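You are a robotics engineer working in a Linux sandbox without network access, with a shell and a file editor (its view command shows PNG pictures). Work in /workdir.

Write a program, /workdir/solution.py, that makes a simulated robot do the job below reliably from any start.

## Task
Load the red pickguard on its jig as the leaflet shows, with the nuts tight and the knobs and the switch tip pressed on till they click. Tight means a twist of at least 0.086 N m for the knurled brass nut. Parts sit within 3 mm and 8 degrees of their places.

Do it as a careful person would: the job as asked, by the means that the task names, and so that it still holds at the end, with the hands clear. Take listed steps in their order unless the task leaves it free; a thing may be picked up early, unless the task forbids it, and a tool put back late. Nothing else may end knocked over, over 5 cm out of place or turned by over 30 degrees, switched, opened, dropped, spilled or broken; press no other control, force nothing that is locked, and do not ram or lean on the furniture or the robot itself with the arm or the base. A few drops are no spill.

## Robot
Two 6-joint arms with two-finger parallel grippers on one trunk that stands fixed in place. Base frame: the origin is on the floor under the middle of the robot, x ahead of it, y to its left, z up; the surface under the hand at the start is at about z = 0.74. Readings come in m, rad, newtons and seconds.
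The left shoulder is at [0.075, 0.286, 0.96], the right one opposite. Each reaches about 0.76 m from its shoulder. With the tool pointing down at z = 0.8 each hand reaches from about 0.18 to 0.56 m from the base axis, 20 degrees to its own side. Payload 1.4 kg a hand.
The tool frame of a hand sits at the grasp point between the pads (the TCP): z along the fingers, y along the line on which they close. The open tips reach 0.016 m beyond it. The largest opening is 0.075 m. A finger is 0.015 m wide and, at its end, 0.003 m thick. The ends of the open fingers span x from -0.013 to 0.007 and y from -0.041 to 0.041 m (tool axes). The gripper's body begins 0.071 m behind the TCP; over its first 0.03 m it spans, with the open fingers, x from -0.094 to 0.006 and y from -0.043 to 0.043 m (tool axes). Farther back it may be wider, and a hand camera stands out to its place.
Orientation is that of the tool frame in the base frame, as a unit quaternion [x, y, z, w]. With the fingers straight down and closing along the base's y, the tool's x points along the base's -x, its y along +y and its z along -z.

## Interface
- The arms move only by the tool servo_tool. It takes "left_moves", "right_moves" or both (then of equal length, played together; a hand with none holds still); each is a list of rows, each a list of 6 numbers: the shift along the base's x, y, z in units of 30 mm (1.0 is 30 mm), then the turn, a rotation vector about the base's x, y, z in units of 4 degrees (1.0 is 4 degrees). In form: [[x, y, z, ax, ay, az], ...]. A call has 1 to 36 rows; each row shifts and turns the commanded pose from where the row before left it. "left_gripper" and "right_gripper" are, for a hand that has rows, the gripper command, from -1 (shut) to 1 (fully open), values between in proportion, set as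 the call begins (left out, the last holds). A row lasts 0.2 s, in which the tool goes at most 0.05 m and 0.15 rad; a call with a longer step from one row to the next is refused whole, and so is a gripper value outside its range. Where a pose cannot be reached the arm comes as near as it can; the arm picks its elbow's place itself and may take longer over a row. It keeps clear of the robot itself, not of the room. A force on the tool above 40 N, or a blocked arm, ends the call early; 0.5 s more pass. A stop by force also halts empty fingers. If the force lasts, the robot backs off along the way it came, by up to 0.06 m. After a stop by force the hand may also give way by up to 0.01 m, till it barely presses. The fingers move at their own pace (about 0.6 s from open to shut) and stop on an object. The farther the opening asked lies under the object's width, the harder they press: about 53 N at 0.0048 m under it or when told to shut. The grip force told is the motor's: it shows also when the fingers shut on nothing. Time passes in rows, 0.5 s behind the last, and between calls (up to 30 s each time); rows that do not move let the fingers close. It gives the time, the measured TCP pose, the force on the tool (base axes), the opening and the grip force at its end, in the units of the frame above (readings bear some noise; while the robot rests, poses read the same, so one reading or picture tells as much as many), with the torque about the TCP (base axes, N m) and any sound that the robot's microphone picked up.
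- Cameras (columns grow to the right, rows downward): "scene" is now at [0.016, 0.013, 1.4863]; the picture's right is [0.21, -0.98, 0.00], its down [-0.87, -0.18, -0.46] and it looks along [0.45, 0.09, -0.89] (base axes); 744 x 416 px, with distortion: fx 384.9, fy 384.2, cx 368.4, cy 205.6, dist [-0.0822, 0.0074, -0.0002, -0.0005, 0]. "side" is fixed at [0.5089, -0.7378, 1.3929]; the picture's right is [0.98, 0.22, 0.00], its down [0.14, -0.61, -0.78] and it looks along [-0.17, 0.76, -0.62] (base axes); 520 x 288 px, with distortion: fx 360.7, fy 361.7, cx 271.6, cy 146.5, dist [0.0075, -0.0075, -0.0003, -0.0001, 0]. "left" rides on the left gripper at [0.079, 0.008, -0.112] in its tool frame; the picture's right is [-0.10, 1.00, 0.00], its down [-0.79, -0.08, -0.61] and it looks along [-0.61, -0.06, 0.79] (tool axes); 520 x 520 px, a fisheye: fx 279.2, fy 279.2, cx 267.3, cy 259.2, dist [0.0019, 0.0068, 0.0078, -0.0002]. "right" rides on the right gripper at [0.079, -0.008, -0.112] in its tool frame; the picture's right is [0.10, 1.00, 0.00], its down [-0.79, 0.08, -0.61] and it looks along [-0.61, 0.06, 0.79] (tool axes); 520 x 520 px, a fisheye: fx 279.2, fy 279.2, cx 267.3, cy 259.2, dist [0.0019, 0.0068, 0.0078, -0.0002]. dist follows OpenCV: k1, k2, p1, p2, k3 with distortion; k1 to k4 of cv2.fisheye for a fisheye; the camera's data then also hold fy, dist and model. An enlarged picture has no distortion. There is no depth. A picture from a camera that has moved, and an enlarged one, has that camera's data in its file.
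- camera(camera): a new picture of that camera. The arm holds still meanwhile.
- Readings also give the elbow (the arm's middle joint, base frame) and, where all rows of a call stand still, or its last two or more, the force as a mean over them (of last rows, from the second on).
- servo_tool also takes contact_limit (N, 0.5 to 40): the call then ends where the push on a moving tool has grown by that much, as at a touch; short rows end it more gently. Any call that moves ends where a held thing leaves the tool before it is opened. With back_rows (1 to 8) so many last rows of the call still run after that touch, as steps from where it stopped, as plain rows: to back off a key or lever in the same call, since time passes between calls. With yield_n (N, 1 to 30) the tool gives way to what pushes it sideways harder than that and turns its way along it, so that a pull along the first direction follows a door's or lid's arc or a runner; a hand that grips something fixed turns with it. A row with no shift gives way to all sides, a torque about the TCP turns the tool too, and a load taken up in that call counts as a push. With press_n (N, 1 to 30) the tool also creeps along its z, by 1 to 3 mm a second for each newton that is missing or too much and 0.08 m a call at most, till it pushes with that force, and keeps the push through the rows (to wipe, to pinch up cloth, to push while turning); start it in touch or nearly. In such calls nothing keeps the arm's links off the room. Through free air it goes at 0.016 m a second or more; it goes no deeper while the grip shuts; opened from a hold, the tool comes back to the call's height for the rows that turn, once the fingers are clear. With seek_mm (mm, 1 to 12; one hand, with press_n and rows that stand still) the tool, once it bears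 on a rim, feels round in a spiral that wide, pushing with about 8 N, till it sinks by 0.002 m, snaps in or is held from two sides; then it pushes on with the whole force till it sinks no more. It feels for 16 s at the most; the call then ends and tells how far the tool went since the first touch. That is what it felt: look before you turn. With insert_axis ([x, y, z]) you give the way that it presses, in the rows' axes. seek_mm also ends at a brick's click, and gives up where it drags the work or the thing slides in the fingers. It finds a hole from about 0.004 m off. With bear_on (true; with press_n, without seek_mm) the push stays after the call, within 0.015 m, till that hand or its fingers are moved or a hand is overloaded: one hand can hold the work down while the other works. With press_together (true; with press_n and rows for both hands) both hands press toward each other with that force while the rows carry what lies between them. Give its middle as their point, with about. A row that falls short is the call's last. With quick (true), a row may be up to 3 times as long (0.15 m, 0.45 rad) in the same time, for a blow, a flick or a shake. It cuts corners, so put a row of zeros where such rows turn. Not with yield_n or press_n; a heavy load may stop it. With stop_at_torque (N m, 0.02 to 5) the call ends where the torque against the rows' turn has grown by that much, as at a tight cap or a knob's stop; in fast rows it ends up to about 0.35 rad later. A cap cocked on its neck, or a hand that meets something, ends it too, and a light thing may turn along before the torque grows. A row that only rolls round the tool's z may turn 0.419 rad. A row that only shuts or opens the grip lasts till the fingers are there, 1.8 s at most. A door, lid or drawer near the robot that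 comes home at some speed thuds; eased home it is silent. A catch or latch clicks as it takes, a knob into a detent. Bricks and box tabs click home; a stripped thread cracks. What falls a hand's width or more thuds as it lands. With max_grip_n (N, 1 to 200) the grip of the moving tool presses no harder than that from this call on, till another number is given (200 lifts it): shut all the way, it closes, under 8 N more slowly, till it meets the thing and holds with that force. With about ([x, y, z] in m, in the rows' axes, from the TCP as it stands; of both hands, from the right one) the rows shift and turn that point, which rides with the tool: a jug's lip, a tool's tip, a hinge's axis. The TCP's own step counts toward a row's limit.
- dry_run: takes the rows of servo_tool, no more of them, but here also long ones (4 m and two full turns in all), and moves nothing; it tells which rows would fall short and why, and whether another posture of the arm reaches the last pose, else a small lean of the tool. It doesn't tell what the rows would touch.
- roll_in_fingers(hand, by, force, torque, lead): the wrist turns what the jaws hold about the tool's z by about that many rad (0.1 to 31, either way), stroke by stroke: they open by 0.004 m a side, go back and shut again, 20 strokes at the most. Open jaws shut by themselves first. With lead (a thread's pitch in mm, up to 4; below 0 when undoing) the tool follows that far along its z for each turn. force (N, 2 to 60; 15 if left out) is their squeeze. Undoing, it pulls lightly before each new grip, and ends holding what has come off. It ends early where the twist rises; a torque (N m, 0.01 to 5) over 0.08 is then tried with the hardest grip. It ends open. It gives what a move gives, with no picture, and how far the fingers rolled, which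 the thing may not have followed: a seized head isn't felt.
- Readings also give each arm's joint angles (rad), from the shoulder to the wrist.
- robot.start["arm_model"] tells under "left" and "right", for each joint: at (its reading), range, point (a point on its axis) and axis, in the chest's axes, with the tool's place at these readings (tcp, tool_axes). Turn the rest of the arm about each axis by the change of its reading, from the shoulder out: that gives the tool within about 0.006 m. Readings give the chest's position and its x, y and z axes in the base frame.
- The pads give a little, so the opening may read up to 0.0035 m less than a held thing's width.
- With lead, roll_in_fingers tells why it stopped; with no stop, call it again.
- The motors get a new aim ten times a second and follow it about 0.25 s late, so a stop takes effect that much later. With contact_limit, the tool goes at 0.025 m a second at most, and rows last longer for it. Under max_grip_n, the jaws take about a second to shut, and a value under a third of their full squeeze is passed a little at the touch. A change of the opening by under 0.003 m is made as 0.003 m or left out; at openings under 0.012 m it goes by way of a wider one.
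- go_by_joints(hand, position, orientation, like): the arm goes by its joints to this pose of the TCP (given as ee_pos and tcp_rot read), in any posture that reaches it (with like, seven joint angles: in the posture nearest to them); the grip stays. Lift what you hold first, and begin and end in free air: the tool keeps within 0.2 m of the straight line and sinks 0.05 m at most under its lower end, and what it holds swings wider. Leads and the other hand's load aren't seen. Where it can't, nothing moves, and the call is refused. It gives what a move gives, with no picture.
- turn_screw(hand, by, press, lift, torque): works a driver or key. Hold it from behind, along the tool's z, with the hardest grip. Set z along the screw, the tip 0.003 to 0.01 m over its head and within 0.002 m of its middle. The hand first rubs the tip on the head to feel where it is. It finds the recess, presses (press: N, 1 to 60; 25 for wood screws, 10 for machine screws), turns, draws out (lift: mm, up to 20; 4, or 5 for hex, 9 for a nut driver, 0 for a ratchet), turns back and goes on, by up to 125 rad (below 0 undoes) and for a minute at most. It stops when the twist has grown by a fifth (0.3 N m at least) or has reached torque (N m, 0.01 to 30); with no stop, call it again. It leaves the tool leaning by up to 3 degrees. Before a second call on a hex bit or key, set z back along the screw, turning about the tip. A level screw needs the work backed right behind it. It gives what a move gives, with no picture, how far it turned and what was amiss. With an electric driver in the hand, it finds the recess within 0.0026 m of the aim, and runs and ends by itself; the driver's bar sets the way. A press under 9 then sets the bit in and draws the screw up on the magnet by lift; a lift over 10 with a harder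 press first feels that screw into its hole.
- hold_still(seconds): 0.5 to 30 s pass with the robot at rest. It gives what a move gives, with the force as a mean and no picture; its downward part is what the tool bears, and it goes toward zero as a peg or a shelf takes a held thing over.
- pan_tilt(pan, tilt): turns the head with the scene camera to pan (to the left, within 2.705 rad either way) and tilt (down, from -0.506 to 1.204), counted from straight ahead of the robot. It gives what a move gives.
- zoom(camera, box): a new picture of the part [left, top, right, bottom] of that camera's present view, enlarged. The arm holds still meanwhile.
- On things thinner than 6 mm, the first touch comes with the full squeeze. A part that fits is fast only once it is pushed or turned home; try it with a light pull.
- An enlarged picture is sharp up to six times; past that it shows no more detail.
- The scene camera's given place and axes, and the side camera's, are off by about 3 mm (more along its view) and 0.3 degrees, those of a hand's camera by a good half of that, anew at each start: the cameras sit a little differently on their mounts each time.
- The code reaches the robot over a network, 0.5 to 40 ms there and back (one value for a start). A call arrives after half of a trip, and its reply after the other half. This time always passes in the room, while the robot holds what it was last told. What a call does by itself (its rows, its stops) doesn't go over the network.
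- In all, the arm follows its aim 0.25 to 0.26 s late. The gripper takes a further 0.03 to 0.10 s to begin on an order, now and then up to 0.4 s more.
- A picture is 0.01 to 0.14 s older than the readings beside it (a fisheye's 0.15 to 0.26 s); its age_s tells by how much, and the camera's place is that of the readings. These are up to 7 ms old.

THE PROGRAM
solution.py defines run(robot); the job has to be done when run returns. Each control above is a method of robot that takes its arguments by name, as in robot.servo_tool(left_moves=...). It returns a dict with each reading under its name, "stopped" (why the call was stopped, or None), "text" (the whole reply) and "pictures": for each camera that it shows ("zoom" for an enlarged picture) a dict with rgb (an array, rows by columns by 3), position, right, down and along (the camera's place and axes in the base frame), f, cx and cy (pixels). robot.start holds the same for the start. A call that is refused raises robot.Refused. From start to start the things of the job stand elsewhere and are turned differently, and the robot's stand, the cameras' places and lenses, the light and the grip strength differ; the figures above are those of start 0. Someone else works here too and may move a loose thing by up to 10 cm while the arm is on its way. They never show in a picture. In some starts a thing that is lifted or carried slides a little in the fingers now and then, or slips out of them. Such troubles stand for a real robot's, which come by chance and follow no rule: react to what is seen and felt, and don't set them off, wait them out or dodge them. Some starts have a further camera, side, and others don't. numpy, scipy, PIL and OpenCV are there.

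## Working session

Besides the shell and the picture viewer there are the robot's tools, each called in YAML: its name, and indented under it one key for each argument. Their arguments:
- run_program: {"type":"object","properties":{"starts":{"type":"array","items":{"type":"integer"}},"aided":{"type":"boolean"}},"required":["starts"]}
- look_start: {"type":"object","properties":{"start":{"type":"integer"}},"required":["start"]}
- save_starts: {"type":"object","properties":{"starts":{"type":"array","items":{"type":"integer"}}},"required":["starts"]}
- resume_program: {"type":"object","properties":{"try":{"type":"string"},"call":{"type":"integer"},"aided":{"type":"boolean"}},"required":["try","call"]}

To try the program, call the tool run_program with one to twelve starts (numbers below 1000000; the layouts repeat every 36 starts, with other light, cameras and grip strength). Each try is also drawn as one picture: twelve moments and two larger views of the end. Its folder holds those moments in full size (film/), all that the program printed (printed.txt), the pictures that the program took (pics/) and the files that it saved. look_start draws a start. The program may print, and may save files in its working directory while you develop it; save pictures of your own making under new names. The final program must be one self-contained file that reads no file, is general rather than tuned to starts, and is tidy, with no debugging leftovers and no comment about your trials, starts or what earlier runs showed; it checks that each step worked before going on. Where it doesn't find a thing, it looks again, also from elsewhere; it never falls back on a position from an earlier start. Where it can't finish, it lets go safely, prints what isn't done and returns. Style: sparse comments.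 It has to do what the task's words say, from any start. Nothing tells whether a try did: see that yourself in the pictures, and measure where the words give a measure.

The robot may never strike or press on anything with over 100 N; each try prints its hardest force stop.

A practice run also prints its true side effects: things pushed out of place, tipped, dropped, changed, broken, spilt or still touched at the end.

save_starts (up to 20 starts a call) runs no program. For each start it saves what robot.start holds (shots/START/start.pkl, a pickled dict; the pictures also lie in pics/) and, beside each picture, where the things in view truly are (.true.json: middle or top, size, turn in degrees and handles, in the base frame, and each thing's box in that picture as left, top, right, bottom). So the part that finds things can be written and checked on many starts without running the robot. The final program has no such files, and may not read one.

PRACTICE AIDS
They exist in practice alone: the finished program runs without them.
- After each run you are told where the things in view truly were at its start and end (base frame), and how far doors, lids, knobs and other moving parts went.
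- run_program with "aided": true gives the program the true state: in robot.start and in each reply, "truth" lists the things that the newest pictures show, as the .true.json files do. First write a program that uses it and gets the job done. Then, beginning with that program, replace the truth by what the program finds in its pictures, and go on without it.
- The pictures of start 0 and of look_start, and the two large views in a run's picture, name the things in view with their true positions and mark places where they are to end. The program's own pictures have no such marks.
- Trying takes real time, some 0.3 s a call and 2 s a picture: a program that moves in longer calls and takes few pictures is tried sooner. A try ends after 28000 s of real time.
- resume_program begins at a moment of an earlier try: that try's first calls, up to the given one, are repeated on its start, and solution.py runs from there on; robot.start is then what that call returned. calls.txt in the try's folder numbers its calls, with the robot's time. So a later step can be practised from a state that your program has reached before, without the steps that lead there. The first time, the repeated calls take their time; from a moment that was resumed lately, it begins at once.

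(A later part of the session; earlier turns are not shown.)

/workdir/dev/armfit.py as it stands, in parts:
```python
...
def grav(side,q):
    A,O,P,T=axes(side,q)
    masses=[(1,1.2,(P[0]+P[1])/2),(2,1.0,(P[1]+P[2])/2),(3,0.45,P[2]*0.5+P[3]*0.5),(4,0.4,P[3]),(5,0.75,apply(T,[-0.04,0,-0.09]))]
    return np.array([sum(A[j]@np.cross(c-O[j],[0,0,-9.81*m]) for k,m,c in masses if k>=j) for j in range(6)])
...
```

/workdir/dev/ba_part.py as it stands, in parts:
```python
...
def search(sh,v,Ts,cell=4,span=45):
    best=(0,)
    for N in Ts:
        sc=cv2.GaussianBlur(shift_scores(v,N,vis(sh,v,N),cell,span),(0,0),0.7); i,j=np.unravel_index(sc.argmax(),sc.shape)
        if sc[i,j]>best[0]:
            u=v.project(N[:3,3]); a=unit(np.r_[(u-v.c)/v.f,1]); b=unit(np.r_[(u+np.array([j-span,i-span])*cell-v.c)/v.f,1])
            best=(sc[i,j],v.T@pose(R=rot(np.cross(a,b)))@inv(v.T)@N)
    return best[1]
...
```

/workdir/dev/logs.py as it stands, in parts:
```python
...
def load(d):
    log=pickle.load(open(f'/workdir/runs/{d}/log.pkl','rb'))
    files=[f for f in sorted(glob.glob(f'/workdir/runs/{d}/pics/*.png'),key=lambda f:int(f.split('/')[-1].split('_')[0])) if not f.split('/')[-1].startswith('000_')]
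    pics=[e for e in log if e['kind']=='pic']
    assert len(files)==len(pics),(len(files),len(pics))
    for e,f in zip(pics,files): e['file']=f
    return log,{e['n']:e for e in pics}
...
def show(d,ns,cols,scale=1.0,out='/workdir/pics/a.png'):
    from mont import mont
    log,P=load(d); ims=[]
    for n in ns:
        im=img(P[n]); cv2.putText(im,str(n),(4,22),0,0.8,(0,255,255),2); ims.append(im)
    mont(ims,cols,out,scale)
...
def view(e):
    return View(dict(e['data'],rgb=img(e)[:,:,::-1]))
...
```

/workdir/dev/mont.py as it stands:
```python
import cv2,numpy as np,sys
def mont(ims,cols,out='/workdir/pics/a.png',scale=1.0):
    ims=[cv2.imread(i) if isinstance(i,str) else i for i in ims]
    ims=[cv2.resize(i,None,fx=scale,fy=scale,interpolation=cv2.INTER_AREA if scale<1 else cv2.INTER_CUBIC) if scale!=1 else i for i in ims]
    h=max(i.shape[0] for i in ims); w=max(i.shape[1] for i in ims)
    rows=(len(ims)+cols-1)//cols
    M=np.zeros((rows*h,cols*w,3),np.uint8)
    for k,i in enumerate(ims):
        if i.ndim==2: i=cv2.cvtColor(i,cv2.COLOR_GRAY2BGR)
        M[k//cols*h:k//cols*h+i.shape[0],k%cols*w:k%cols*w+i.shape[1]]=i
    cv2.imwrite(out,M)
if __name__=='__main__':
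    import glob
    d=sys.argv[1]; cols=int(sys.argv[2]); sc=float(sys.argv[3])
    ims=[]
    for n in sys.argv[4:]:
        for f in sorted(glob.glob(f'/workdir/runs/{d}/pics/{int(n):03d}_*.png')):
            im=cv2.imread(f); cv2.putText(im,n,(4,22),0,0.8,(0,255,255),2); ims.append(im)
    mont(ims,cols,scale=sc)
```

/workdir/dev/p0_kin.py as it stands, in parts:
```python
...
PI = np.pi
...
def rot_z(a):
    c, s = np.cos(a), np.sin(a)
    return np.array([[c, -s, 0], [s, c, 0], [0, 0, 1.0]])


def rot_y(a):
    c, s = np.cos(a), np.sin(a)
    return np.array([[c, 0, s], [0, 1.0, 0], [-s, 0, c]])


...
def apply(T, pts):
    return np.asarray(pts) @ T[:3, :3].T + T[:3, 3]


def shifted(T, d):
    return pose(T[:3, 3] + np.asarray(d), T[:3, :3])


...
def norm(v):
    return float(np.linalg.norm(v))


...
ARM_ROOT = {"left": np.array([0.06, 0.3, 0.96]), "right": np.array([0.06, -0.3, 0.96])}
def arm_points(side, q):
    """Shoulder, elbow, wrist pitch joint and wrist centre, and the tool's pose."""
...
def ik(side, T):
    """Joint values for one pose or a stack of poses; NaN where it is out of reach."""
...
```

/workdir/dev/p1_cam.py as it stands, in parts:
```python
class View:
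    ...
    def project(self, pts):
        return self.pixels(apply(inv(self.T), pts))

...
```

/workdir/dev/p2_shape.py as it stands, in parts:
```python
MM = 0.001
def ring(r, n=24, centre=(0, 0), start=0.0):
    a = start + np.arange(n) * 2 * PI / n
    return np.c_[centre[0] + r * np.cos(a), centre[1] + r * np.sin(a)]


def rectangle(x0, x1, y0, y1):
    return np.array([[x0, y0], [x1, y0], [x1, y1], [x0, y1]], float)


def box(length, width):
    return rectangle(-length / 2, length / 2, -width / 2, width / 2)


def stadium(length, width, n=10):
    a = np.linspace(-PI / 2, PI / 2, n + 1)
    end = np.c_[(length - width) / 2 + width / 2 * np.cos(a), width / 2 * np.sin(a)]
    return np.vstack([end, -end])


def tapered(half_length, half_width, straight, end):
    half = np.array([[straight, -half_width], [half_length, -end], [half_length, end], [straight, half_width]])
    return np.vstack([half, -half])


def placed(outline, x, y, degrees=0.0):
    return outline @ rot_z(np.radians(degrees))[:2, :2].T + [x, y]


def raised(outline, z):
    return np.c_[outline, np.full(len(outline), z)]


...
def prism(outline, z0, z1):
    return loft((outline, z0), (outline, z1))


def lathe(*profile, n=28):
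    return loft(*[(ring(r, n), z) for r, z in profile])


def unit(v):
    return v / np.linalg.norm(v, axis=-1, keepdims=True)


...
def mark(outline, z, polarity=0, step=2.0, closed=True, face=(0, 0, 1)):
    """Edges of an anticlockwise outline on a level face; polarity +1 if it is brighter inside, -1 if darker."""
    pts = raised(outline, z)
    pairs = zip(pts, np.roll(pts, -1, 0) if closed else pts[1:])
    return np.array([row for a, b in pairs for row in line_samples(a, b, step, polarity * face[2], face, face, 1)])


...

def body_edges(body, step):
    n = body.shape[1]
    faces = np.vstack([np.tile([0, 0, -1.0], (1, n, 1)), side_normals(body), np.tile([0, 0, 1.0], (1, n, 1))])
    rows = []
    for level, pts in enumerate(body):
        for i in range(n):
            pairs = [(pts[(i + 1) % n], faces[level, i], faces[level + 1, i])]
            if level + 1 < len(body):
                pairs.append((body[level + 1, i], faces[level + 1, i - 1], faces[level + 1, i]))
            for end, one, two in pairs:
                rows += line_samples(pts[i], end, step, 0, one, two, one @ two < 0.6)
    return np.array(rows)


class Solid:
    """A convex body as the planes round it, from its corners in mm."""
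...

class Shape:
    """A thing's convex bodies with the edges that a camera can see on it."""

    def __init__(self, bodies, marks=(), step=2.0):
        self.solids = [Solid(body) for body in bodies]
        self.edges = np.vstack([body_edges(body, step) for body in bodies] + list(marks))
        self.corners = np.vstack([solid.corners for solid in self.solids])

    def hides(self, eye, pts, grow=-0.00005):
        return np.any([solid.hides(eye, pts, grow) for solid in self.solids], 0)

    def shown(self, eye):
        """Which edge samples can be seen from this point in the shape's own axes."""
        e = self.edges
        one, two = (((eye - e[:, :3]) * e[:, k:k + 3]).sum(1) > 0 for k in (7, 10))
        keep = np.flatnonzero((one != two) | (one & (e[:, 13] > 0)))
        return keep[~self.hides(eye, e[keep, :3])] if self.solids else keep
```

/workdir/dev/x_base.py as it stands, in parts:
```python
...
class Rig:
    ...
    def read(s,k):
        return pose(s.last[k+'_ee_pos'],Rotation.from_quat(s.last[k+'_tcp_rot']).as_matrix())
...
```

run_program:
  starts: [0]

```text
start 0: the program ran to its end; ended at 17 s after 159 calls; force stops 0; side effects: none; picture: runs/012_start0/film.png
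truly, at the start (base frame, m): red pickguard middle [0.336, 0.334, 0.763], turned -89.0 degrees; bare single coil middle [0.489, -0.122, 0.749], turned -69.0 degrees; cream coil cover middle [0.674, -0.242, 0.749], turned 7.0 degrees; new potentiometer middle [0.387, -0.071, 0.758], turned 92.0 degrees; bare single coil middle [0.433, -0.094, 0.749], turned -97.0 degrees; cream coil cover middle [0.468, -0.241, 0.749], turned -102.0 degrees; new potentiometer middle [0.18, -0.272, 0.758], turned -175.0 degrees; bare single coil middle [0.295, -0.294, 0.749], turned 91.0 degrees; cream coil cover middle [0.355, -0.145, 0.749], turned -92.0 degrees; new potentiometer middle [0.402, -0.261, 0.758], turned -156.0 degrees; green blade switch middle [0.195, 0.403, 0.763], turned -89.0 degrees; knurled brass nut middle [0.251, -0.253, 0.742], turned -164.0 degrees; chrome dome knob middle [0.316, -0.182, 0.749], turned -19.0 degrees; knurled brass nut middle [0.194, -0.032, 0.742], turned 162.0 degrees; chrome dome knob middle [0.25, -0.186, 0.749], turned -86.0 degrees; knurled brass nut middle [0.17, -0.149, 0.742], turned 170.0 degrees
truly, at the end (base frame, m): red pickguard middle [0.336, 0.334, 0.763], turned -89.0 degrees; bare single coil middle [0.489, -0.122, 0.749], turned -69.0 degrees; cream coil cover middle [0.674, -0.242, 0.749], turned 7.0 degrees; new potentiometer middle [0.387, -0.071, 0.758], turned 92.0 degrees; bare single coil middle [0.433, -0.094, 0.749], turned -97.0 degrees; cream coil cover middle [0.468, -0.241, 0.749], turned -102.0 degrees; new potentiometer middle [0.18, -0.272, 0.758], turned -175.0 degrees; bare single coil middle [0.295, -0.294, 0.749], turned 91.0 degrees; cream coil cover middle [0.355, -0.145, 0.749], turned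 -92.0 degrees; new potentiometer middle [0.402, -0.261, 0.758], turned -156.0 degrees; green blade switch middle [0.195, 0.403, 0.763], turned -89.0 degrees; knurled brass nut middle [0.251, -0.253, 0.742], turned -164.0 degrees; chrome dome knob middle [0.316, -0.182, 0.749], turned -19.0 degrees; knurled brass nut middle [0.194, -0.032, 0.742], turned 162.0 degrees; chrome dome knob middle [0.25, -0.186, 0.749], turned -86.0 degrees; knurled brass nut middle [0.17, -0.149, 0.742], turned 170.0 degrees
33 "right hand would fall short: row 32, 33 (row 32: the arm would meet the robot's body; short by 0.005 m and 0.0 rad; no clear posture reaches the last pose from here; it does with the tool turned by [0.035, 0.262, 0.0] rad about the base axes)" ['stopped', 'right hand would fall short', 'pictures']
33 "right hand would fall short: row 17, 18, 19, 20, 21, 22, 23, 24, 25, 26, 27, 28, 29, 30, 31, 32, 33 (row 17: the arm would meet the robot's body; short by 0.007 m and 0.0 rad; no clear posture reaches the last pose from here)" ['stopped', 'right hand would fall short', 'pictures']
33 'every row is in reach' ['stopped', 'every row is in reach', 'pictures']
33 "right hand would fall short: row 2, 3, 4, 5, 6, 7, 8, 9, 10, 11, 12, 13, 14, 15, 16, 17, 18, 19, 20, 21, 22, 23, 24, 25, 26, 27, 28, 29, 30, 31, 32, 33 (row 2: the arm would meet the robot's body; short by 0.004 m and 0.0 rad; no clear posture reaches the last pose from here)" ['stopped', 'right hand would fall short', 'pictures']
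```

```bash
cd /workdir/dev; python -c "
from logs import *
log,P=load('012_start0'); show('012_start0',list(P),2,1.0)"; cat > t5.py <<'E'
from logs import *
import re
np.set_printoptions(precision=3,suppress=True,linewidth=200)
D=pickle.load(open('../runs/012_start0/dry.pkl','rb')); rows=[]
for P,t in D:
    m=re.search(r'row (\d+): ([^;]*); short by ([\d.]+)',t)
    if not m: continue
    n=int(m[1])-1
    if 'body' not in m[2]: print(m[2]); continue
    if n==0: continue
    T=shifted(P[n],[float(m[3]),0,0]); q=ik('right',T); A,_=arm_points('right',q)
    cam=apply(T,[0.079,-0.008,-0.118]); rail=apply(T,[-0.094,0,-0.085]); mot=apply(T,[-0.044,0,-0.12])
    rows.append(np.r_[T[:3,3],cam[[0,2]],rail[[0,2]],A[3][[0,2]],A[2][[0,2]],np.degrees(q[3:])/100])
rows=np.array(rows); print(len(rows)); print('tcp | cam xz | rail xz | wrist xz | knuckle xz | q4..6'); print(rows[np.argsort(rows[:,1])][::2])
E
python t5.py
```

```text
134
tcp | cam xz | rail xz | wrist xz | knuckle xz | q4..6
[[ 0.211 -0.491  0.8    0.181  0.86   0.217  0.922  0.203  0.965  0.179  1.031 -0.    -0.175 -0.311]
 [ 0.168 -0.473  0.8    0.153  0.941  0.29   0.831  0.284  0.926  0.308  0.993  0.515 -0.145  0.288]
 [ 0.179 -0.465  0.84   0.122  0.969  0.285  0.909  0.249  0.997  0.255  1.07   0.457 -0.068  0.465]
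 [ 0.186 -0.459  0.77   0.094  0.877  0.268  0.867  0.208  0.941  0.204  1.014  0.171  0.06   0.536]
 [ 0.174 -0.455  0.84   0.058  0.923  0.232  0.953  0.157  1.011  0.148  1.083  0.321  0.162  0.508]
 [ 0.17  -0.432  0.77   0.099  0.893  0.269  0.849  0.225  0.933  0.228  1.007  0.224 -0.023  0.393]
 [ 0.262 -0.422  0.8    0.324  0.909  0.2    0.895  0.243  0.97   0.244  1.044  0.325 -0.06  -1.002]
 [ 0.309 -0.417  0.757  0.187  0.829  0.357  0.874  0.277  0.926  0.25   0.994 -0.085  0.094  0.202]
 [ 0.211 -0.399  0.84   0.176  0.958  0.243  0.925  0.226  1.006  0.226  1.08   0.415 -0.    -0.298]
 [ 0.296 -0.396  0.77   0.188  0.855  0.355  0.881  0.283  0.942  0.266  1.013  0.068  0.119  0.372]
 [ 0.214 -0.377  0.84   0.256  0.923  0.189  0.952  0.221  1.011  0.223  1.085  0.464 -0.202 -0.947]
 [ 0.188 -0.369  0.84   0.096  0.942  0.261  0.941  0.201  1.012  0.192  1.085  0.399  0.07   0.418]
 [ 0.199 -0.362  0.84   0.122  0.942  0.263  0.941  0.21   1.012  0.202  1.085  0.407  0.084  0.538]
 [ 0.217 -0.343  0.84   0.176  0.901  0.227  0.961  0.205  1.005  0.194  1.079  0.389 -0.297 -0.739]
 [ 0.227 -0.336  0.8    0.225  0.889  0.224  0.909  0.227  0.972  0.225  1.046  0.3   -0.175 -0.835]
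 [ 0.21  -0.322  0.84   0.153  0.944  0.252  0.938  0.219  1.011  0.211  1.085  0.4   -0.063 -0.451]
 [ 0.199 -0.31   0.84   0.138  0.966  0.299  0.914  0.26   1.     0.268  1.074  0.462 -0.014  0.124]
 [ 0.247 -0.305  0.757  0.274  0.848  0.226  0.865  0.248  0.929  0.255  1.003  0.22  -0.154 -1.087]
 [ 0.216 -0.291  0.8    0.137  0.899  0.277  0.903  0.223  0.972  0.209  1.045  0.221  0.06   0.296]
 [ 0.25  -0.285  0.757  0.29   0.86   0.224  0.857  0.245  0.928  0.247  1.002  0.183  0.098  1.009]
 [ 0.216 -0.279  0.757  0.198  0.896  0.262  0.8    0.256  0.894  0.275  0.965  0.245  0.16  -0.442]
 [ 0.214 -0.272  0.84   0.183  0.923  0.234  0.952  0.209  1.011  0.197  1.084  0.397  0.184  0.641]
 [ 0.212 -0.264  0.757  0.166  0.879  0.28   0.837  0.248  0.921  0.251  0.995  0.174 -0.011  0.244]
 [ 0.195 -0.25   0.84   0.132  0.967  0.299  0.912  0.26   0.999  0.27   1.072  0.466  0.022 -0.166]
 [ 0.296 -0.242  0.757  0.188  0.829  0.34   0.874  0.267  0.926  0.236  0.993 -0.128  0.053  0.111]
 [ 0.226 -0.225  0.757  0.224  0.884  0.243  0.83   0.236  0.917  0.241  0.991  0.209 -0.046  0.426]
 [ 0.231 -0.215  0.84   0.13   0.935  0.3    0.945  0.233  1.012  0.218  1.084  0.306 -0.033 -0.134]
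 [ 0.231 -0.213  0.757  0.252  0.81   0.228  0.88   0.237  0.919  0.233  0.993  0.095  0.341  0.852]
 [ 0.174 -0.202  0.77   0.157  0.911  0.291  0.805  0.281  0.9    0.309  0.967  0.422  0.06  -0.125]
 [ 0.305 -0.189  0.8    0.187  0.851  0.33   0.924  0.25   0.961  0.211  1.021 -0.125 -0.003 -0.004]
 [ 0.216 -0.18   0.84   0.168  0.903  0.233  0.96   0.197  1.006  0.17   1.073  0.209  0.16   0.303]
 [ 0.187 -0.173  0.84   0.135  0.972  0.291  0.904  0.261  0.993  0.27   1.067  0.463  0.086 -0.449]
 [ 0.197 -0.163  0.84   0.114  0.947  0.266  0.937  0.215  1.011  0.213  1.085  0.409 -0.071 -0.714]
 [ 0.182 -0.161  0.84   0.071  0.929  0.246  0.949  0.174  1.012  0.166  1.085  0.353 -0.146 -0.555]
 [ 0.198 -0.158  0.84   0.161  0.971  0.282  0.905  0.256  0.995  0.266  1.067  0.511  0.009 -0.045]
 [ 0.176 -0.152  0.77   0.102  0.89   0.272  0.852  0.225  0.935  0.226  1.009  0.223  0.01  -0.371]
 [ 0.216 -0.146  0.84   0.217  0.893  0.218  0.963  0.213  1.002  0.19   1.071  0.204  0.272  0.491]
 [ 0.238 -0.138  0.77   0.26   0.87   0.228  0.872  0.237  0.942  0.23   1.015  0.166  0.094  0.533]
 [ 0.16  -0.123  0.757  0.14   0.898  0.281  0.793  0.271  0.888  0.29   0.957  0.345  0.177 -0.413]
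 [ 0.208 -0.108  0.84   0.138  0.94   0.256  0.942  0.215  1.012  0.216  1.086  0.452 -0.112 -1.01 ]
 [ 0.233 -0.097  0.757  0.251  0.844  0.228  0.868  0.234  0.929  0.223  1.001  0.07   0.135  0.457]
 [ 0.208 -0.094  0.84   0.306  0.917  0.167  0.955  0.228  1.01   0.229  1.084  0.438  0.234  0.925]
 [ 0.226 -0.091  0.8    0.242  0.886  0.222  0.911  0.227  0.972  0.216  1.044  0.18   0.129  0.428]
 [ 0.21  -0.064  0.8    0.156  0.924  0.28   0.878  0.249  0.962  0.249  1.036  0.314  0.044 -0.918]
 [ 0.309 -0.061  0.757  0.187  0.818  0.344  0.878  0.265  0.922  0.258  0.995  0.169 -0.293 -0.71 ]
 [ 0.225 -0.059  0.8    0.196  0.913  0.263  0.89   0.24   0.968  0.237  1.042  0.34   0.005  0.083]
 [ 0.211 -0.049  0.757  0.147  0.874  0.279  0.843  0.242  0.924  0.242  0.998  0.237 -0.006 -0.941]
 [ 0.242 -0.045  0.77   0.177  0.869  0.294  0.872  0.248  0.942  0.24   1.014  0.178 -0.017 -0.082]
 [ 0.229 -0.039  0.8    0.238  0.926  0.228  0.874  0.228  0.96   0.232  1.034  0.465 -0.03   0.279]
 [ 0.282 -0.027  0.77   0.344  0.897  0.188  0.843  0.224  0.93   0.224  1.004  0.306 -0.069  0.945]
 [ 0.211 -0.021  0.84   0.208  0.973  0.235  0.901  0.228  0.992  0.235  1.064  0.649 -0.029  0.125]
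 [ 0.215 -0.013  0.84   0.158  0.909  0.238  0.959  0.196  1.008  0.18   1.074  0.129 -0.012 -0.024]
 [ 0.222 -0.006  0.8    0.269  0.846  0.215  0.925  0.241  0.959  0.223  1.027  0.05   0.297  0.486]
 [ 0.203  0.     0.757  0.161  0.885  0.285  0.827  0.255  0.915  0.261  0.988  0.456  0.03  -0.208]
 [ 0.272  0.001  0.757  0.187  0.823  0.303  0.876  0.243  0.924  0.224  0.99  -0.052 -0.059 -0.11 ]
 [ 0.176  0.007  0.8    0.139  0.937  0.291  0.851  0.269  0.944  0.278  1.017  0.521  0.141 -0.501]
 [ 0.201  0.009  0.757  0.152  0.883  0.284  0.831  0.251  0.918  0.255  0.991  0.434  0.027 -0.251]
 [ 0.228  0.028  0.757  0.225  0.868  0.238  0.849  0.232  0.926  0.229  1.     0.331  0.015  0.187]
 [ 0.21   0.029  0.757  0.151  0.878  0.28   0.838  0.247  0.921  0.246  0.995  0.299  0.024 -1.017]
 [ 0.294  0.038  0.757  0.316  0.897  0.176  0.794  0.186  0.888  0.185  0.962  0.266 -0.252  0.968]
 [ 0.224  0.04   0.8    0.209  0.924  0.258  0.877  0.244  0.962  0.246  1.036  0.567 -0.005  0.052]
 [ 0.22   0.045  0.84   0.241  0.963  0.201  0.918  0.209  1.003  0.211  1.077  0.607 -0.022  0.315]
 [ 0.24   0.05   0.77   0.184  0.847  0.268  0.885  0.227  0.94   0.213  1.008  0.087 -0.02  -0.047]
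 [ 0.201  0.069  0.8    0.102  0.899  0.272  0.903  0.209  0.972  0.209  1.046  0.453 -0.119 -0.863]
 [ 0.248  0.076  0.757  0.184  0.832  0.277  0.873  0.231  0.927  0.218  0.994  0.079 -0.04  -0.089]
 [ 0.219  0.092  0.8    0.303  0.843  0.208  0.925  0.259  0.957  0.247  1.027  0.206  0.348  0.599]
 [ 0.254  0.11   0.8    0.184  0.864  0.278  0.92   0.228  0.967  0.214  1.031  0.123 -0.063 -0.113]]
```

View /workdir/pics/a.png

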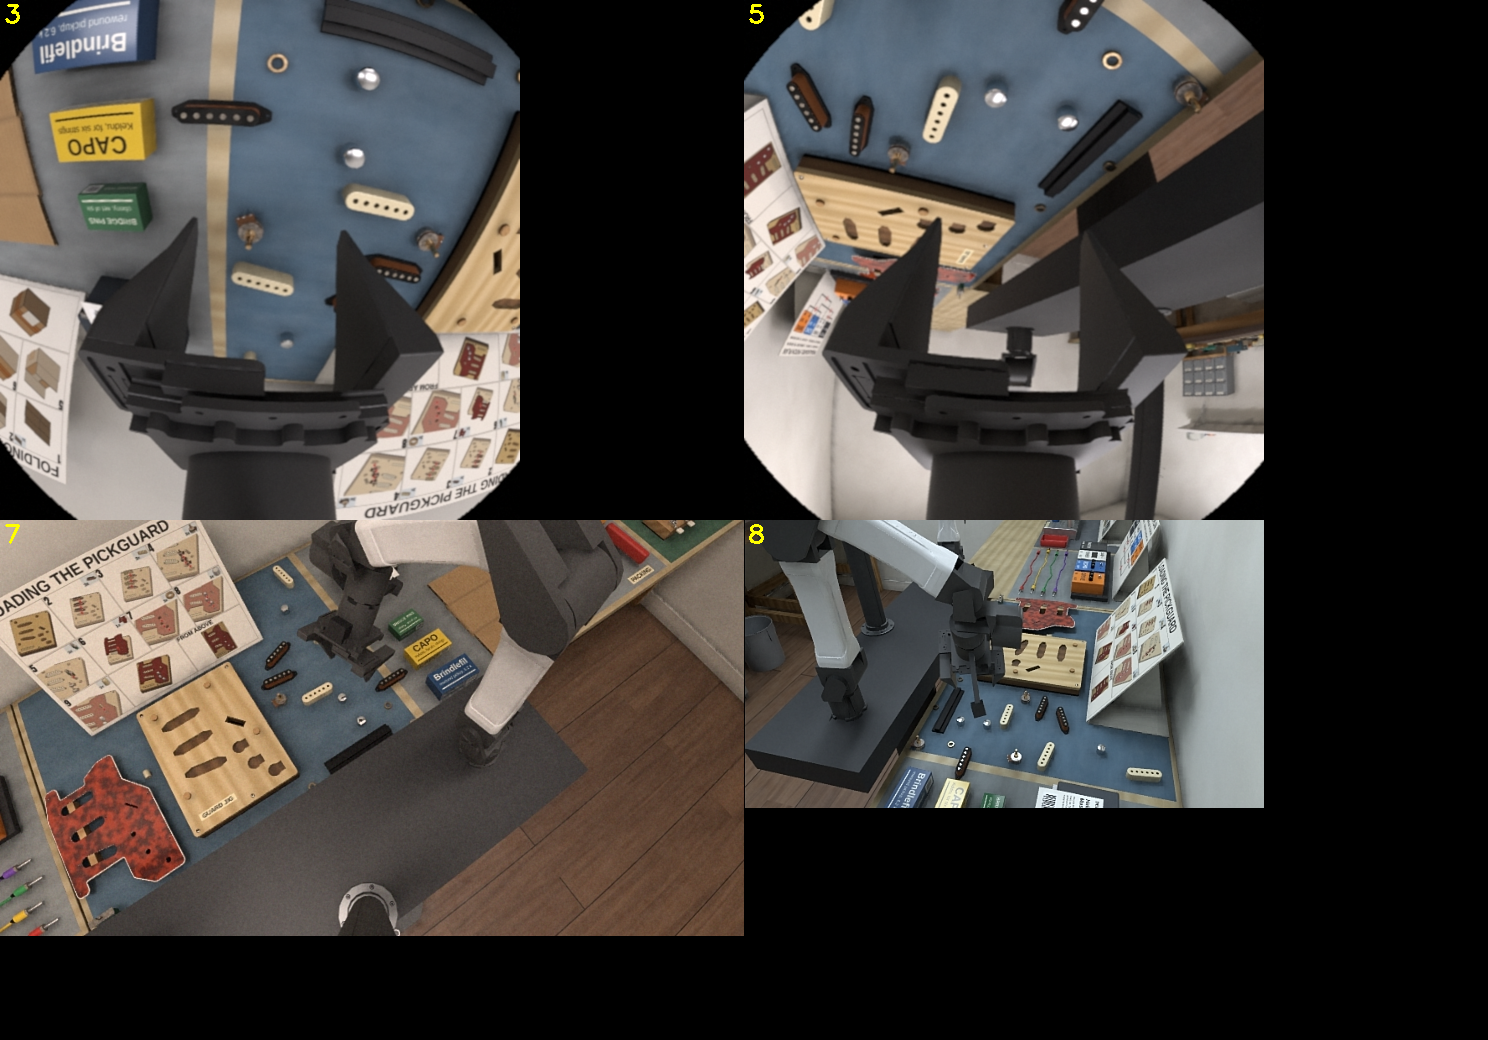

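```bash
cd /workdir/dev; cat > t5.py <<'E'
from logs import *
import re
np.set_printoptions(precision=1,suppress=True,linewidth=200)
D=pickle.load(open('../runs/012_start0/dry.pkl','rb')); B=[]
for P,t in D:
    m=re.search(r'row (\d+): ([^;]*); short by ([\d.]+)',t)
    if m and int(m[1])>1: B.append(shifted(P[int(m[1])-1],[0.0025,0,0]))
B=np.array(B)
def grid(x0,x1,y0,y1,z0,z1,n=5): return np.stack(np.meshgrid(np.linspace(x0,x1,n),np.linspace(y0,y1,n),np.linspace(z0,z1,n)),-1).reshape(-1,3)
def parts(p):
    fy,fx0,fx1,fz,by,mr,mz,cs=p
    fing=np.array([[x,s*y,z] for s in(1,-1) for x,z,y in ((7,16,41),(-3,16,41),(7,-25,50),(7,fz,fy),(-30,fz,fy),(fx0,fz,fy),(fx1,fz,fy),(7,-71,fy),(fx0,-71,fy))])
    return dict(f=fing,b=grid(-94,6,-by,by,-101,-71),m=np.vstack([raised(ring(mr,16,(-44,0)),z) for z in (-101,-120,-140,mz)]),c=grid(79-cs,79+cs,-8-cs,-8+cs,-118-cs,-118+cs,3))
def dist(pts,slab):
    W=np.einsum('nij,pj->npi',B[:,:3,:3],pts*MM)+B[:,None,:3,3]
    d=np.stack([W[...,0]-slab[0],abs(W[...,1])-slab[1],W[...,2]-slab[2],slab[3]-W[...,2]],-1)
    return (np.linalg.norm(np.maximum(d,0),axis=-1)+np.minimum(d.max(-1),0)).min(1)*1000
from scipy.optimize import least_squares
x0=np.array([65,-94,7,-55,43,30,-160,11,160,420,892,812,15])
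def res(x):
    d=np.min([dist(v,x[8:12]*MM) for v in parts(x[:8]).values()],0); return np.r_[d-x[12],(x-x0)*0.1]
r=least_squares(res,x0,loss='soft_l1',f_scale=2); print(r.x); d=r.fun[:len(B)]; print(np.percentile(d,[0,5,25,50,75,95,100]))
P=parts(r.x[:8]); DD=np.array([dist(v,r.x[8:12]*MM) for v in P.values()]); w=np.array(list(P))[DD.argmin(0)]
for k in P: print(k,np.sort(d[w==k]).round(0).astype(int))
E
python t5.py
```

```text
[  60.7  -89.4    2.9  -40.9   33.5   29.9 -160.    13.6  164.6  436.2  864.5  794.8   -1.8]
[-9.8 -4.  -1.6 -0.1  1.4  8.7 38. ]
f [-10  -4  -4  -4  -4  -3  -3  -3  -3  -3  -3  -3  -3  -3  -3  -2  -2  -2  -2  -2  -2  -2  -2  -2  -2  -2  -1  -1  -1  -1  -1  -1  -1  -1  -1  -1  -1  -1  -1  -1  -1  -1  -1   0   0   0   0   0   0
   0   0   0   0   0   0   0   0   0   0   0   1   1   1   1   1   1   1   1   1   1   1   1   1   1   1   1   1   1   1   1   1   2   2   2   2   2   2   3   3   3   3   3   4   5   6   7   7   7
   8   9  11  12  16  18  38]
b [-4 -3 -2  0 10]
m []
c [-7 -6 -5 -3 -3 -3 -2 -1 -1  0  0  0  0  1  1  1  1  2  2  2  2  3  3  4]
```

```bash
cd /workdir/dev
cat >> p0_kin.py <<'E'


def jacobian(side, q, point=(0, 0, 0)):
    """Motion of a point given in the tool's axes, and the tool's turn, for each joint."""
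    (shoulder, elbow, knuckle, wrist), T = arm_points(side, q)
    Z = rot_z(q[0])
    axes = np.array([Z[:, 2], Z[:, 1], Z[:, 1], Z[:, 1], Z @ rot_y(q[1] + q[2] + q[3] - PI)[:, 0], -T[:3, 2]])
    origins = np.array([ARM_ROOT[side], shoulder, elbow, knuckle, wrist, wrist])
    return np.vstack([np.cross(axes, apply(T, point) - origins).T, axes.T])


def gravity_torque(side, q):
    (shoulder, elbow, knuckle, wrist), T = arm_points(side, q)
    centres = np.array([(shoulder + elbow) / 2, (elbow + knuckle) / 2, (knuckle + wrist) / 2, wrist,
                        apply(T, [-0.04, 0, -0.09])])
    weights = 9.81 * np.array([1.2, 1.0, 0.45, 0.4, 0.75])
    ahead = rot_z(q[0])[:, 0]
    pitching = [weights[k:] @ ((centres[k:] - joint) @ ahead) for k, joint in enumerate((shoulder, elbow, knuckle))]
    return np.r_[0, pitching, -weights[4] * jacobian(side, q, [-0.04, 0, -0.09])[2, 4:]]
E
cat > p4_things.py <<'E'


TABLE, JIG_TOP = 0.74, 0.769
POLES = (np.arange(6) - 2.5) * 10.35
COIL_SPOTS = [(82, 34, 90), (22, 34, 90), (-38, 34, 80)]
POT_SPOTS = [(-38, -39, -90), (-83, -49, -90), (-118, -75, -90)]
SWITCH_SPOT = (14, -58, 40)
PEGS = [(116, 78), (120, -46), (-30, -84), (-70, 88)]
GUARD_FACE = np.array([
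    [136.8, 87.7], [80.5, 99.3], [-85.7, 99.3], [-85.7, 75.8], [-64, 75.8], [-64, -7.2], [-108.8, -7.2],
    [-138.2, -38.6], [-138.2, -100.5], [24.5, -100.5], [74.6, -62.4], [136.8, -62.4], [136.8, -30.2],
    [119.4, 4.8], [107.1, 4.8], [107.1, 63.9], [136.8, 63.9]])


def jig_shape():
    marks = [mark(box(296, 220), 0, 1, 6.0), mark(rectangle(-127, -113, 11.3, 86.6), 0, 0, 5.0)]
    marks += [mark(placed(tapered(42.5, 11, 27.1, 4.3), *spot), 0, -1, 3.0) for spot in COIL_SPOTS]
    for spot in POT_SPOTS:
        marks += [mark(placed(ring(12.9, 12)[2:11], *spot), 0, -1, 3.0, closed=False),
                  mark(placed(rectangle(10, 19, -9.5, 9.5), *spot), 0, -1, 3.0, closed=False)]
    marks += [mark(placed(box(40.8, 12.8), *SWITCH_SPOT), 0, -1, 3.0)] + [mark(ring(7, 16, peg), 5) for peg in PEGS]
    return Shape([], marks, bulk=[prism(box(296, 220), -29, 0)] + [prism(ring(7, 12, peg), 0, 5) for peg in PEGS])


def guard_shape():
    marks = [mark(GUARD_FACE, 2.3, -1, 4.0), mark(placed(box(30, 4.4), *SWITCH_SPOT), 2.3)]
    marks += [mark(placed(stadium(71.8, 19.6, 6), *spot), 2.3, 0, 3.0) for spot in COIL_SPOTS]
    marks += [mark(ring(5.1, 12, spot[:2]), 2.3) for spot in POT_SPOTS]
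    pieces = [[0, 1, 2, 3, 16], [4, 5, 14, 15], [5, 6, 7, 8, 9, 10], [5, 10, 11, 12, 13]]
    return Shape([], marks, bulk=[prism(GUARD_FACE[piece], 0, 2.3) for piece in pieces])


# A grip: directions of closing in degrees, width, height of the fingertips, and places along the part, in mm.
Grip = namedtuple("Grip", "directions width tips places cost", defaults=((0,), 0.0))
Kind = namedtuple("Kind", "name shape period grips")
ROUND, ACROSS, LENGTHWISE = tuple(range(0, 360, 15)), (90, 270), (0, 180)

JIG = Kind("jig", jig_shape(), 2 * PI, ())
GUARD = Kind("pickguard", guard_shape(), 2 * PI, ())
COIL = Kind("coil", Shape(
    [prism(tapered(42, 10.5, 27, 4.2), 0, 2.5), prism(stadium(64.4, 13.3), 2.5, 16), prism(stadium(65.8, 14.8), 16, 17.8)],
    [mark(ring(2.6, 10, (x, 0)), 19.1, 1) for x in POLES], creases=False),
    PI, [Grip(ACROSS, 14.8, 8.5, (0, -12, 12)), Grip(LENGTHWISE, 65.8, 8.5, cost=0.3)])
COVER = Kind("cover", Shape([prism(stadium(70, 18.2), 0, 17.5)], [mark(ring(2.6, 10, (x, 0)), 17.9, -1) for x in POLES]),
             PI, [Grip(ACROSS, 18.2, 7, (0, -12, 12)), Grip(LENGTHWISE, 70, 8, cost=0.7)])
POT = Kind("pot", Shape(
    [lathe((12, 0), (12, 10.2)), lathe((11.8, 10.2), (11.8, 12.3)), prism(rectangle(6, 18.5, -9.1, 9.1), 9, 10.2),
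     lathe((4.75, 12.3), (4.75, 21), n=16), lathe((3, 21), (3, 34.6), (2.2, 35.6), n=12)]),
    2 * PI, [Grip(ROUND, 9.5, 13.5)])
SWITCH = Kind("switch", Shape(
    [prism(box(39.6, 11.6), 4, 19.5), prism(box(39.6, 11.6), 19.5, 28.7), prism(box(50, 11.9), 28.7, 30),
     prism(box(6.7, 2.2), 30, 37), lathe((1.45, 37), (1.45, 45.3), (0.5, 46.3), n=10)], bulk=[prism(box(38, 10), 0, 4)]),
    PI, [Grip(ACROSS, 11.8, 21, (0, -8, 8)), Grip(LENGTHWISE, 50, 24, cost=0.5)])
NUT = Kind("nut", Shape([lathe((6.9, 0), (7.5, 0.6), (7.5, 4.2), (6.9, 5))], [mark(ring(5, 16), 5, -1), mark(ring(7.5, 28), 4.2)]),
           0, [Grip(ROUND, 15, 0.6)])
KNOB = Kind("knob", Shape([lathe((9.5, 0), (9.5, 15.5), (8.25, 17.3), (4, 18.7))],
                          [mark(ring(9.5, 28), 15.5), mark(ring(8.25, 28), 17.3)]), 0, [Grip(ROUND, 19, 4)])
TIP = Kind("switch tip", Shape([lathe((5.5, 0), (5.5, 11.9), (4.8, 13.5), (2.5, 14.7), n=20)],
                               [mark(ring(2.4, 10), 0, face=(0, 0, -1))], step=1.5), 0, [Grip(ROUND, 11, 3)])


class Thing:
    def __init__(self, kind, T):
        self.kind, self.shape, self.pose = kind, kind.shape, T

    def centre(self):
        return apply(self.pose, self.shape.centre)


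FINGER_SIDE = np.array([[7, 16], [-3, 16], [-55, -36], [-94, -48], [-94, -71], [7, -71]], float)


def finger_thickness(x, z):
    return np.interp(16 - z, [0, 25, 60, 87], [3, 8, 27, 27])


def finger_solid():
    inner = [[x, 0, z] for x, z in FINGER_SIDE[[0, 1, 2, 5]]] + [[-55, 0, -71]]
    return Solid(inner + [[7, 3, 16], [-3, 3, 16], [7, 30, -45], [-55, 22, -45], [7, 30, -71]])


FINGER = finger_solid()
PALM = Solid(prism(rectangle(-96, 8, -65, 65), -220, -64))


def hand_hides(eye, pts, opening):
    """Which points, in the tool's axes, lie behind the fingers or the palm."""
    hidden = PALM.hides(eye, pts, 0.002)
    for flip in ([1, 1, 1], [1, -1, 1]):
        shift = [0, opening / 2, 0]
        hidden |= FINGER.hides(eye * flip - shift, pts * flip - shift, 0.0012)
    return hidden


def hand_points():
    """Points on the hand in mm, and for each how far it moves with the opening."""
    rim = np.vstack([np.linspace(a, b, n, endpoint=False) for a, b, n in zip(
        FINGER_SIDE, np.roll(FINGER_SIDE, -1, 0), (3, 9, 4, 2, 4, 1))] + [[[7, z] for z in (-45, -30, -15, -5, 3, 9, 13)]])
    fingers = [[x, s * y, z, s / 2] for x, z in rim for s in (1, -1) for y in (0, finger_thickness(x, z))]
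    body = [[x, y, z, 0] for x in (-94, -60, -27, 6) for y in (-43, -15, 15, 43) for z in (-71, -101)]
    body += [[x, y, z, 0] for z, r in ((-125, 32), (-165, 42), (-205, 45)) for x, y in ring(r, 8, (-44, 0))]
    body += [[x, y, z, 0] for x in (64, 94) for y in (-22, 0, 22) for z in (-103, -133)] + [[35, 0, -115, 0]]
    return np.array(fingers + body, float)


HAND = hand_points()
E
python - <<'E'
import re
s=open('/workdir/dev/p2_shape.py').read()
s=s.replace('def body_edges(body, step):','def body_edges(body, step, creases):').replace('one, two, one @ two < 0.6)','one, two, creases and one @ two < 0.6)')
i=s.index('class Shape:')
s=s[:i]+'''class Shape:
    """A thing's convex bodies with the edges that a camera can see on it; bulk only takes up room."""

    def __init__(self, bodies, marks=(), bulk=(), step=2.0, creases=True):
        self.solids = [Solid(body) for body in list(bodies) + list(bulk)]
        self.edges = np.vstack([body_edges(body, step, creases) for body in bodies] + list(marks))
        self.corners = np.vstack([solid.corners for solid in self.solids])
        self.centre = (self.corners.min(0) + self.corners.max(0)) / 2
        self.radius = np.linalg.norm(self.corners - self.centre, axis=1).max()

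    def hides(self, eye, pts, grow=-0.00005):
        hidden = np.zeros(len(pts), bool)
        near = np.linalg.norm(np.cross(unit(pts - eye), self.centre - eye), axis=1) < self.radius + 0.002
        if near.any():
            hidden[near] = np.any([solid.hides(eye, pts[near], grow) for solid in self.solids], 0)
        return hidden

    def shown(self, eye):
        """Which edge samples can be seen from this point in the shape's own axes."""
        e = self.edges
        one, two = (((eye - e[:, :3]) * e[:, k:k + 3]).sum(1) > 0 for k in (7, 10))
        keep = np.flatnonzero((one != two) | (one & (e[:, 13] > 0)))
        return keep[~self.hides(eye, e[keep, :3])]
'''
open('/workdir/dev/p2_shape.py','w').write(s)
E
cat > t6.py <<'E'
from logs import *
exec(open('p4_things.py').read())
exec(open('armfit.py').read().split('data={}')[0].split("rb'))")[1])
q=np.array([.3,.6,1.4,.7,.4,.8]); print(grav('left',q),gravity_torque('left',q),len(HAND),[len(k.shape.edges) for k in (JIG,GUARD,COIL,COVER,POT,SWITCH,NUT,KNOB,TIP)])
# finger silhouettes
ims=[]
log,P=load('009_start15'); log2,P2=load('012_start0'); log3,P3=load('006_start6')
for e,op in ((P[41],0),(P[43],0.019),(P2[3],0.075),(P3[16],0.075)):
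    v=view(e); T=e['tool'][e['cam']]; im=v.rgb[:,:,::-1].copy()
    pts=(HAND[:,:3]+np.c_[0*HAND[:,3],HAND[:,3]*op*1000,0*HAND[:,3]])*MM
    for u in v.project(apply(T,pts[HAND[:,3]!=0])):
        if abs(u).max()<2000: cv2.circle(im,(int(u[0]),int(u[1])),2,(0,255,0),-1)
    ims.append(im)
from mont import mont
mont(ims,4,scale=0.85)
E
python t6.py
```

```text
[ 0.00000000e+00  1.04158524e+01  5.73638471e+00  6.32555356e-01
 -1.80059846e-01 -1.80404167e-03] [ 0.00000000e+00  1.04158524e+01  5.73638471e+00  6.32555356e-01
 -1.80059846e-01 -1.80404167e-03] 189 [590, 489, 712, 402, 572, 496, 268, 476, 310]
```

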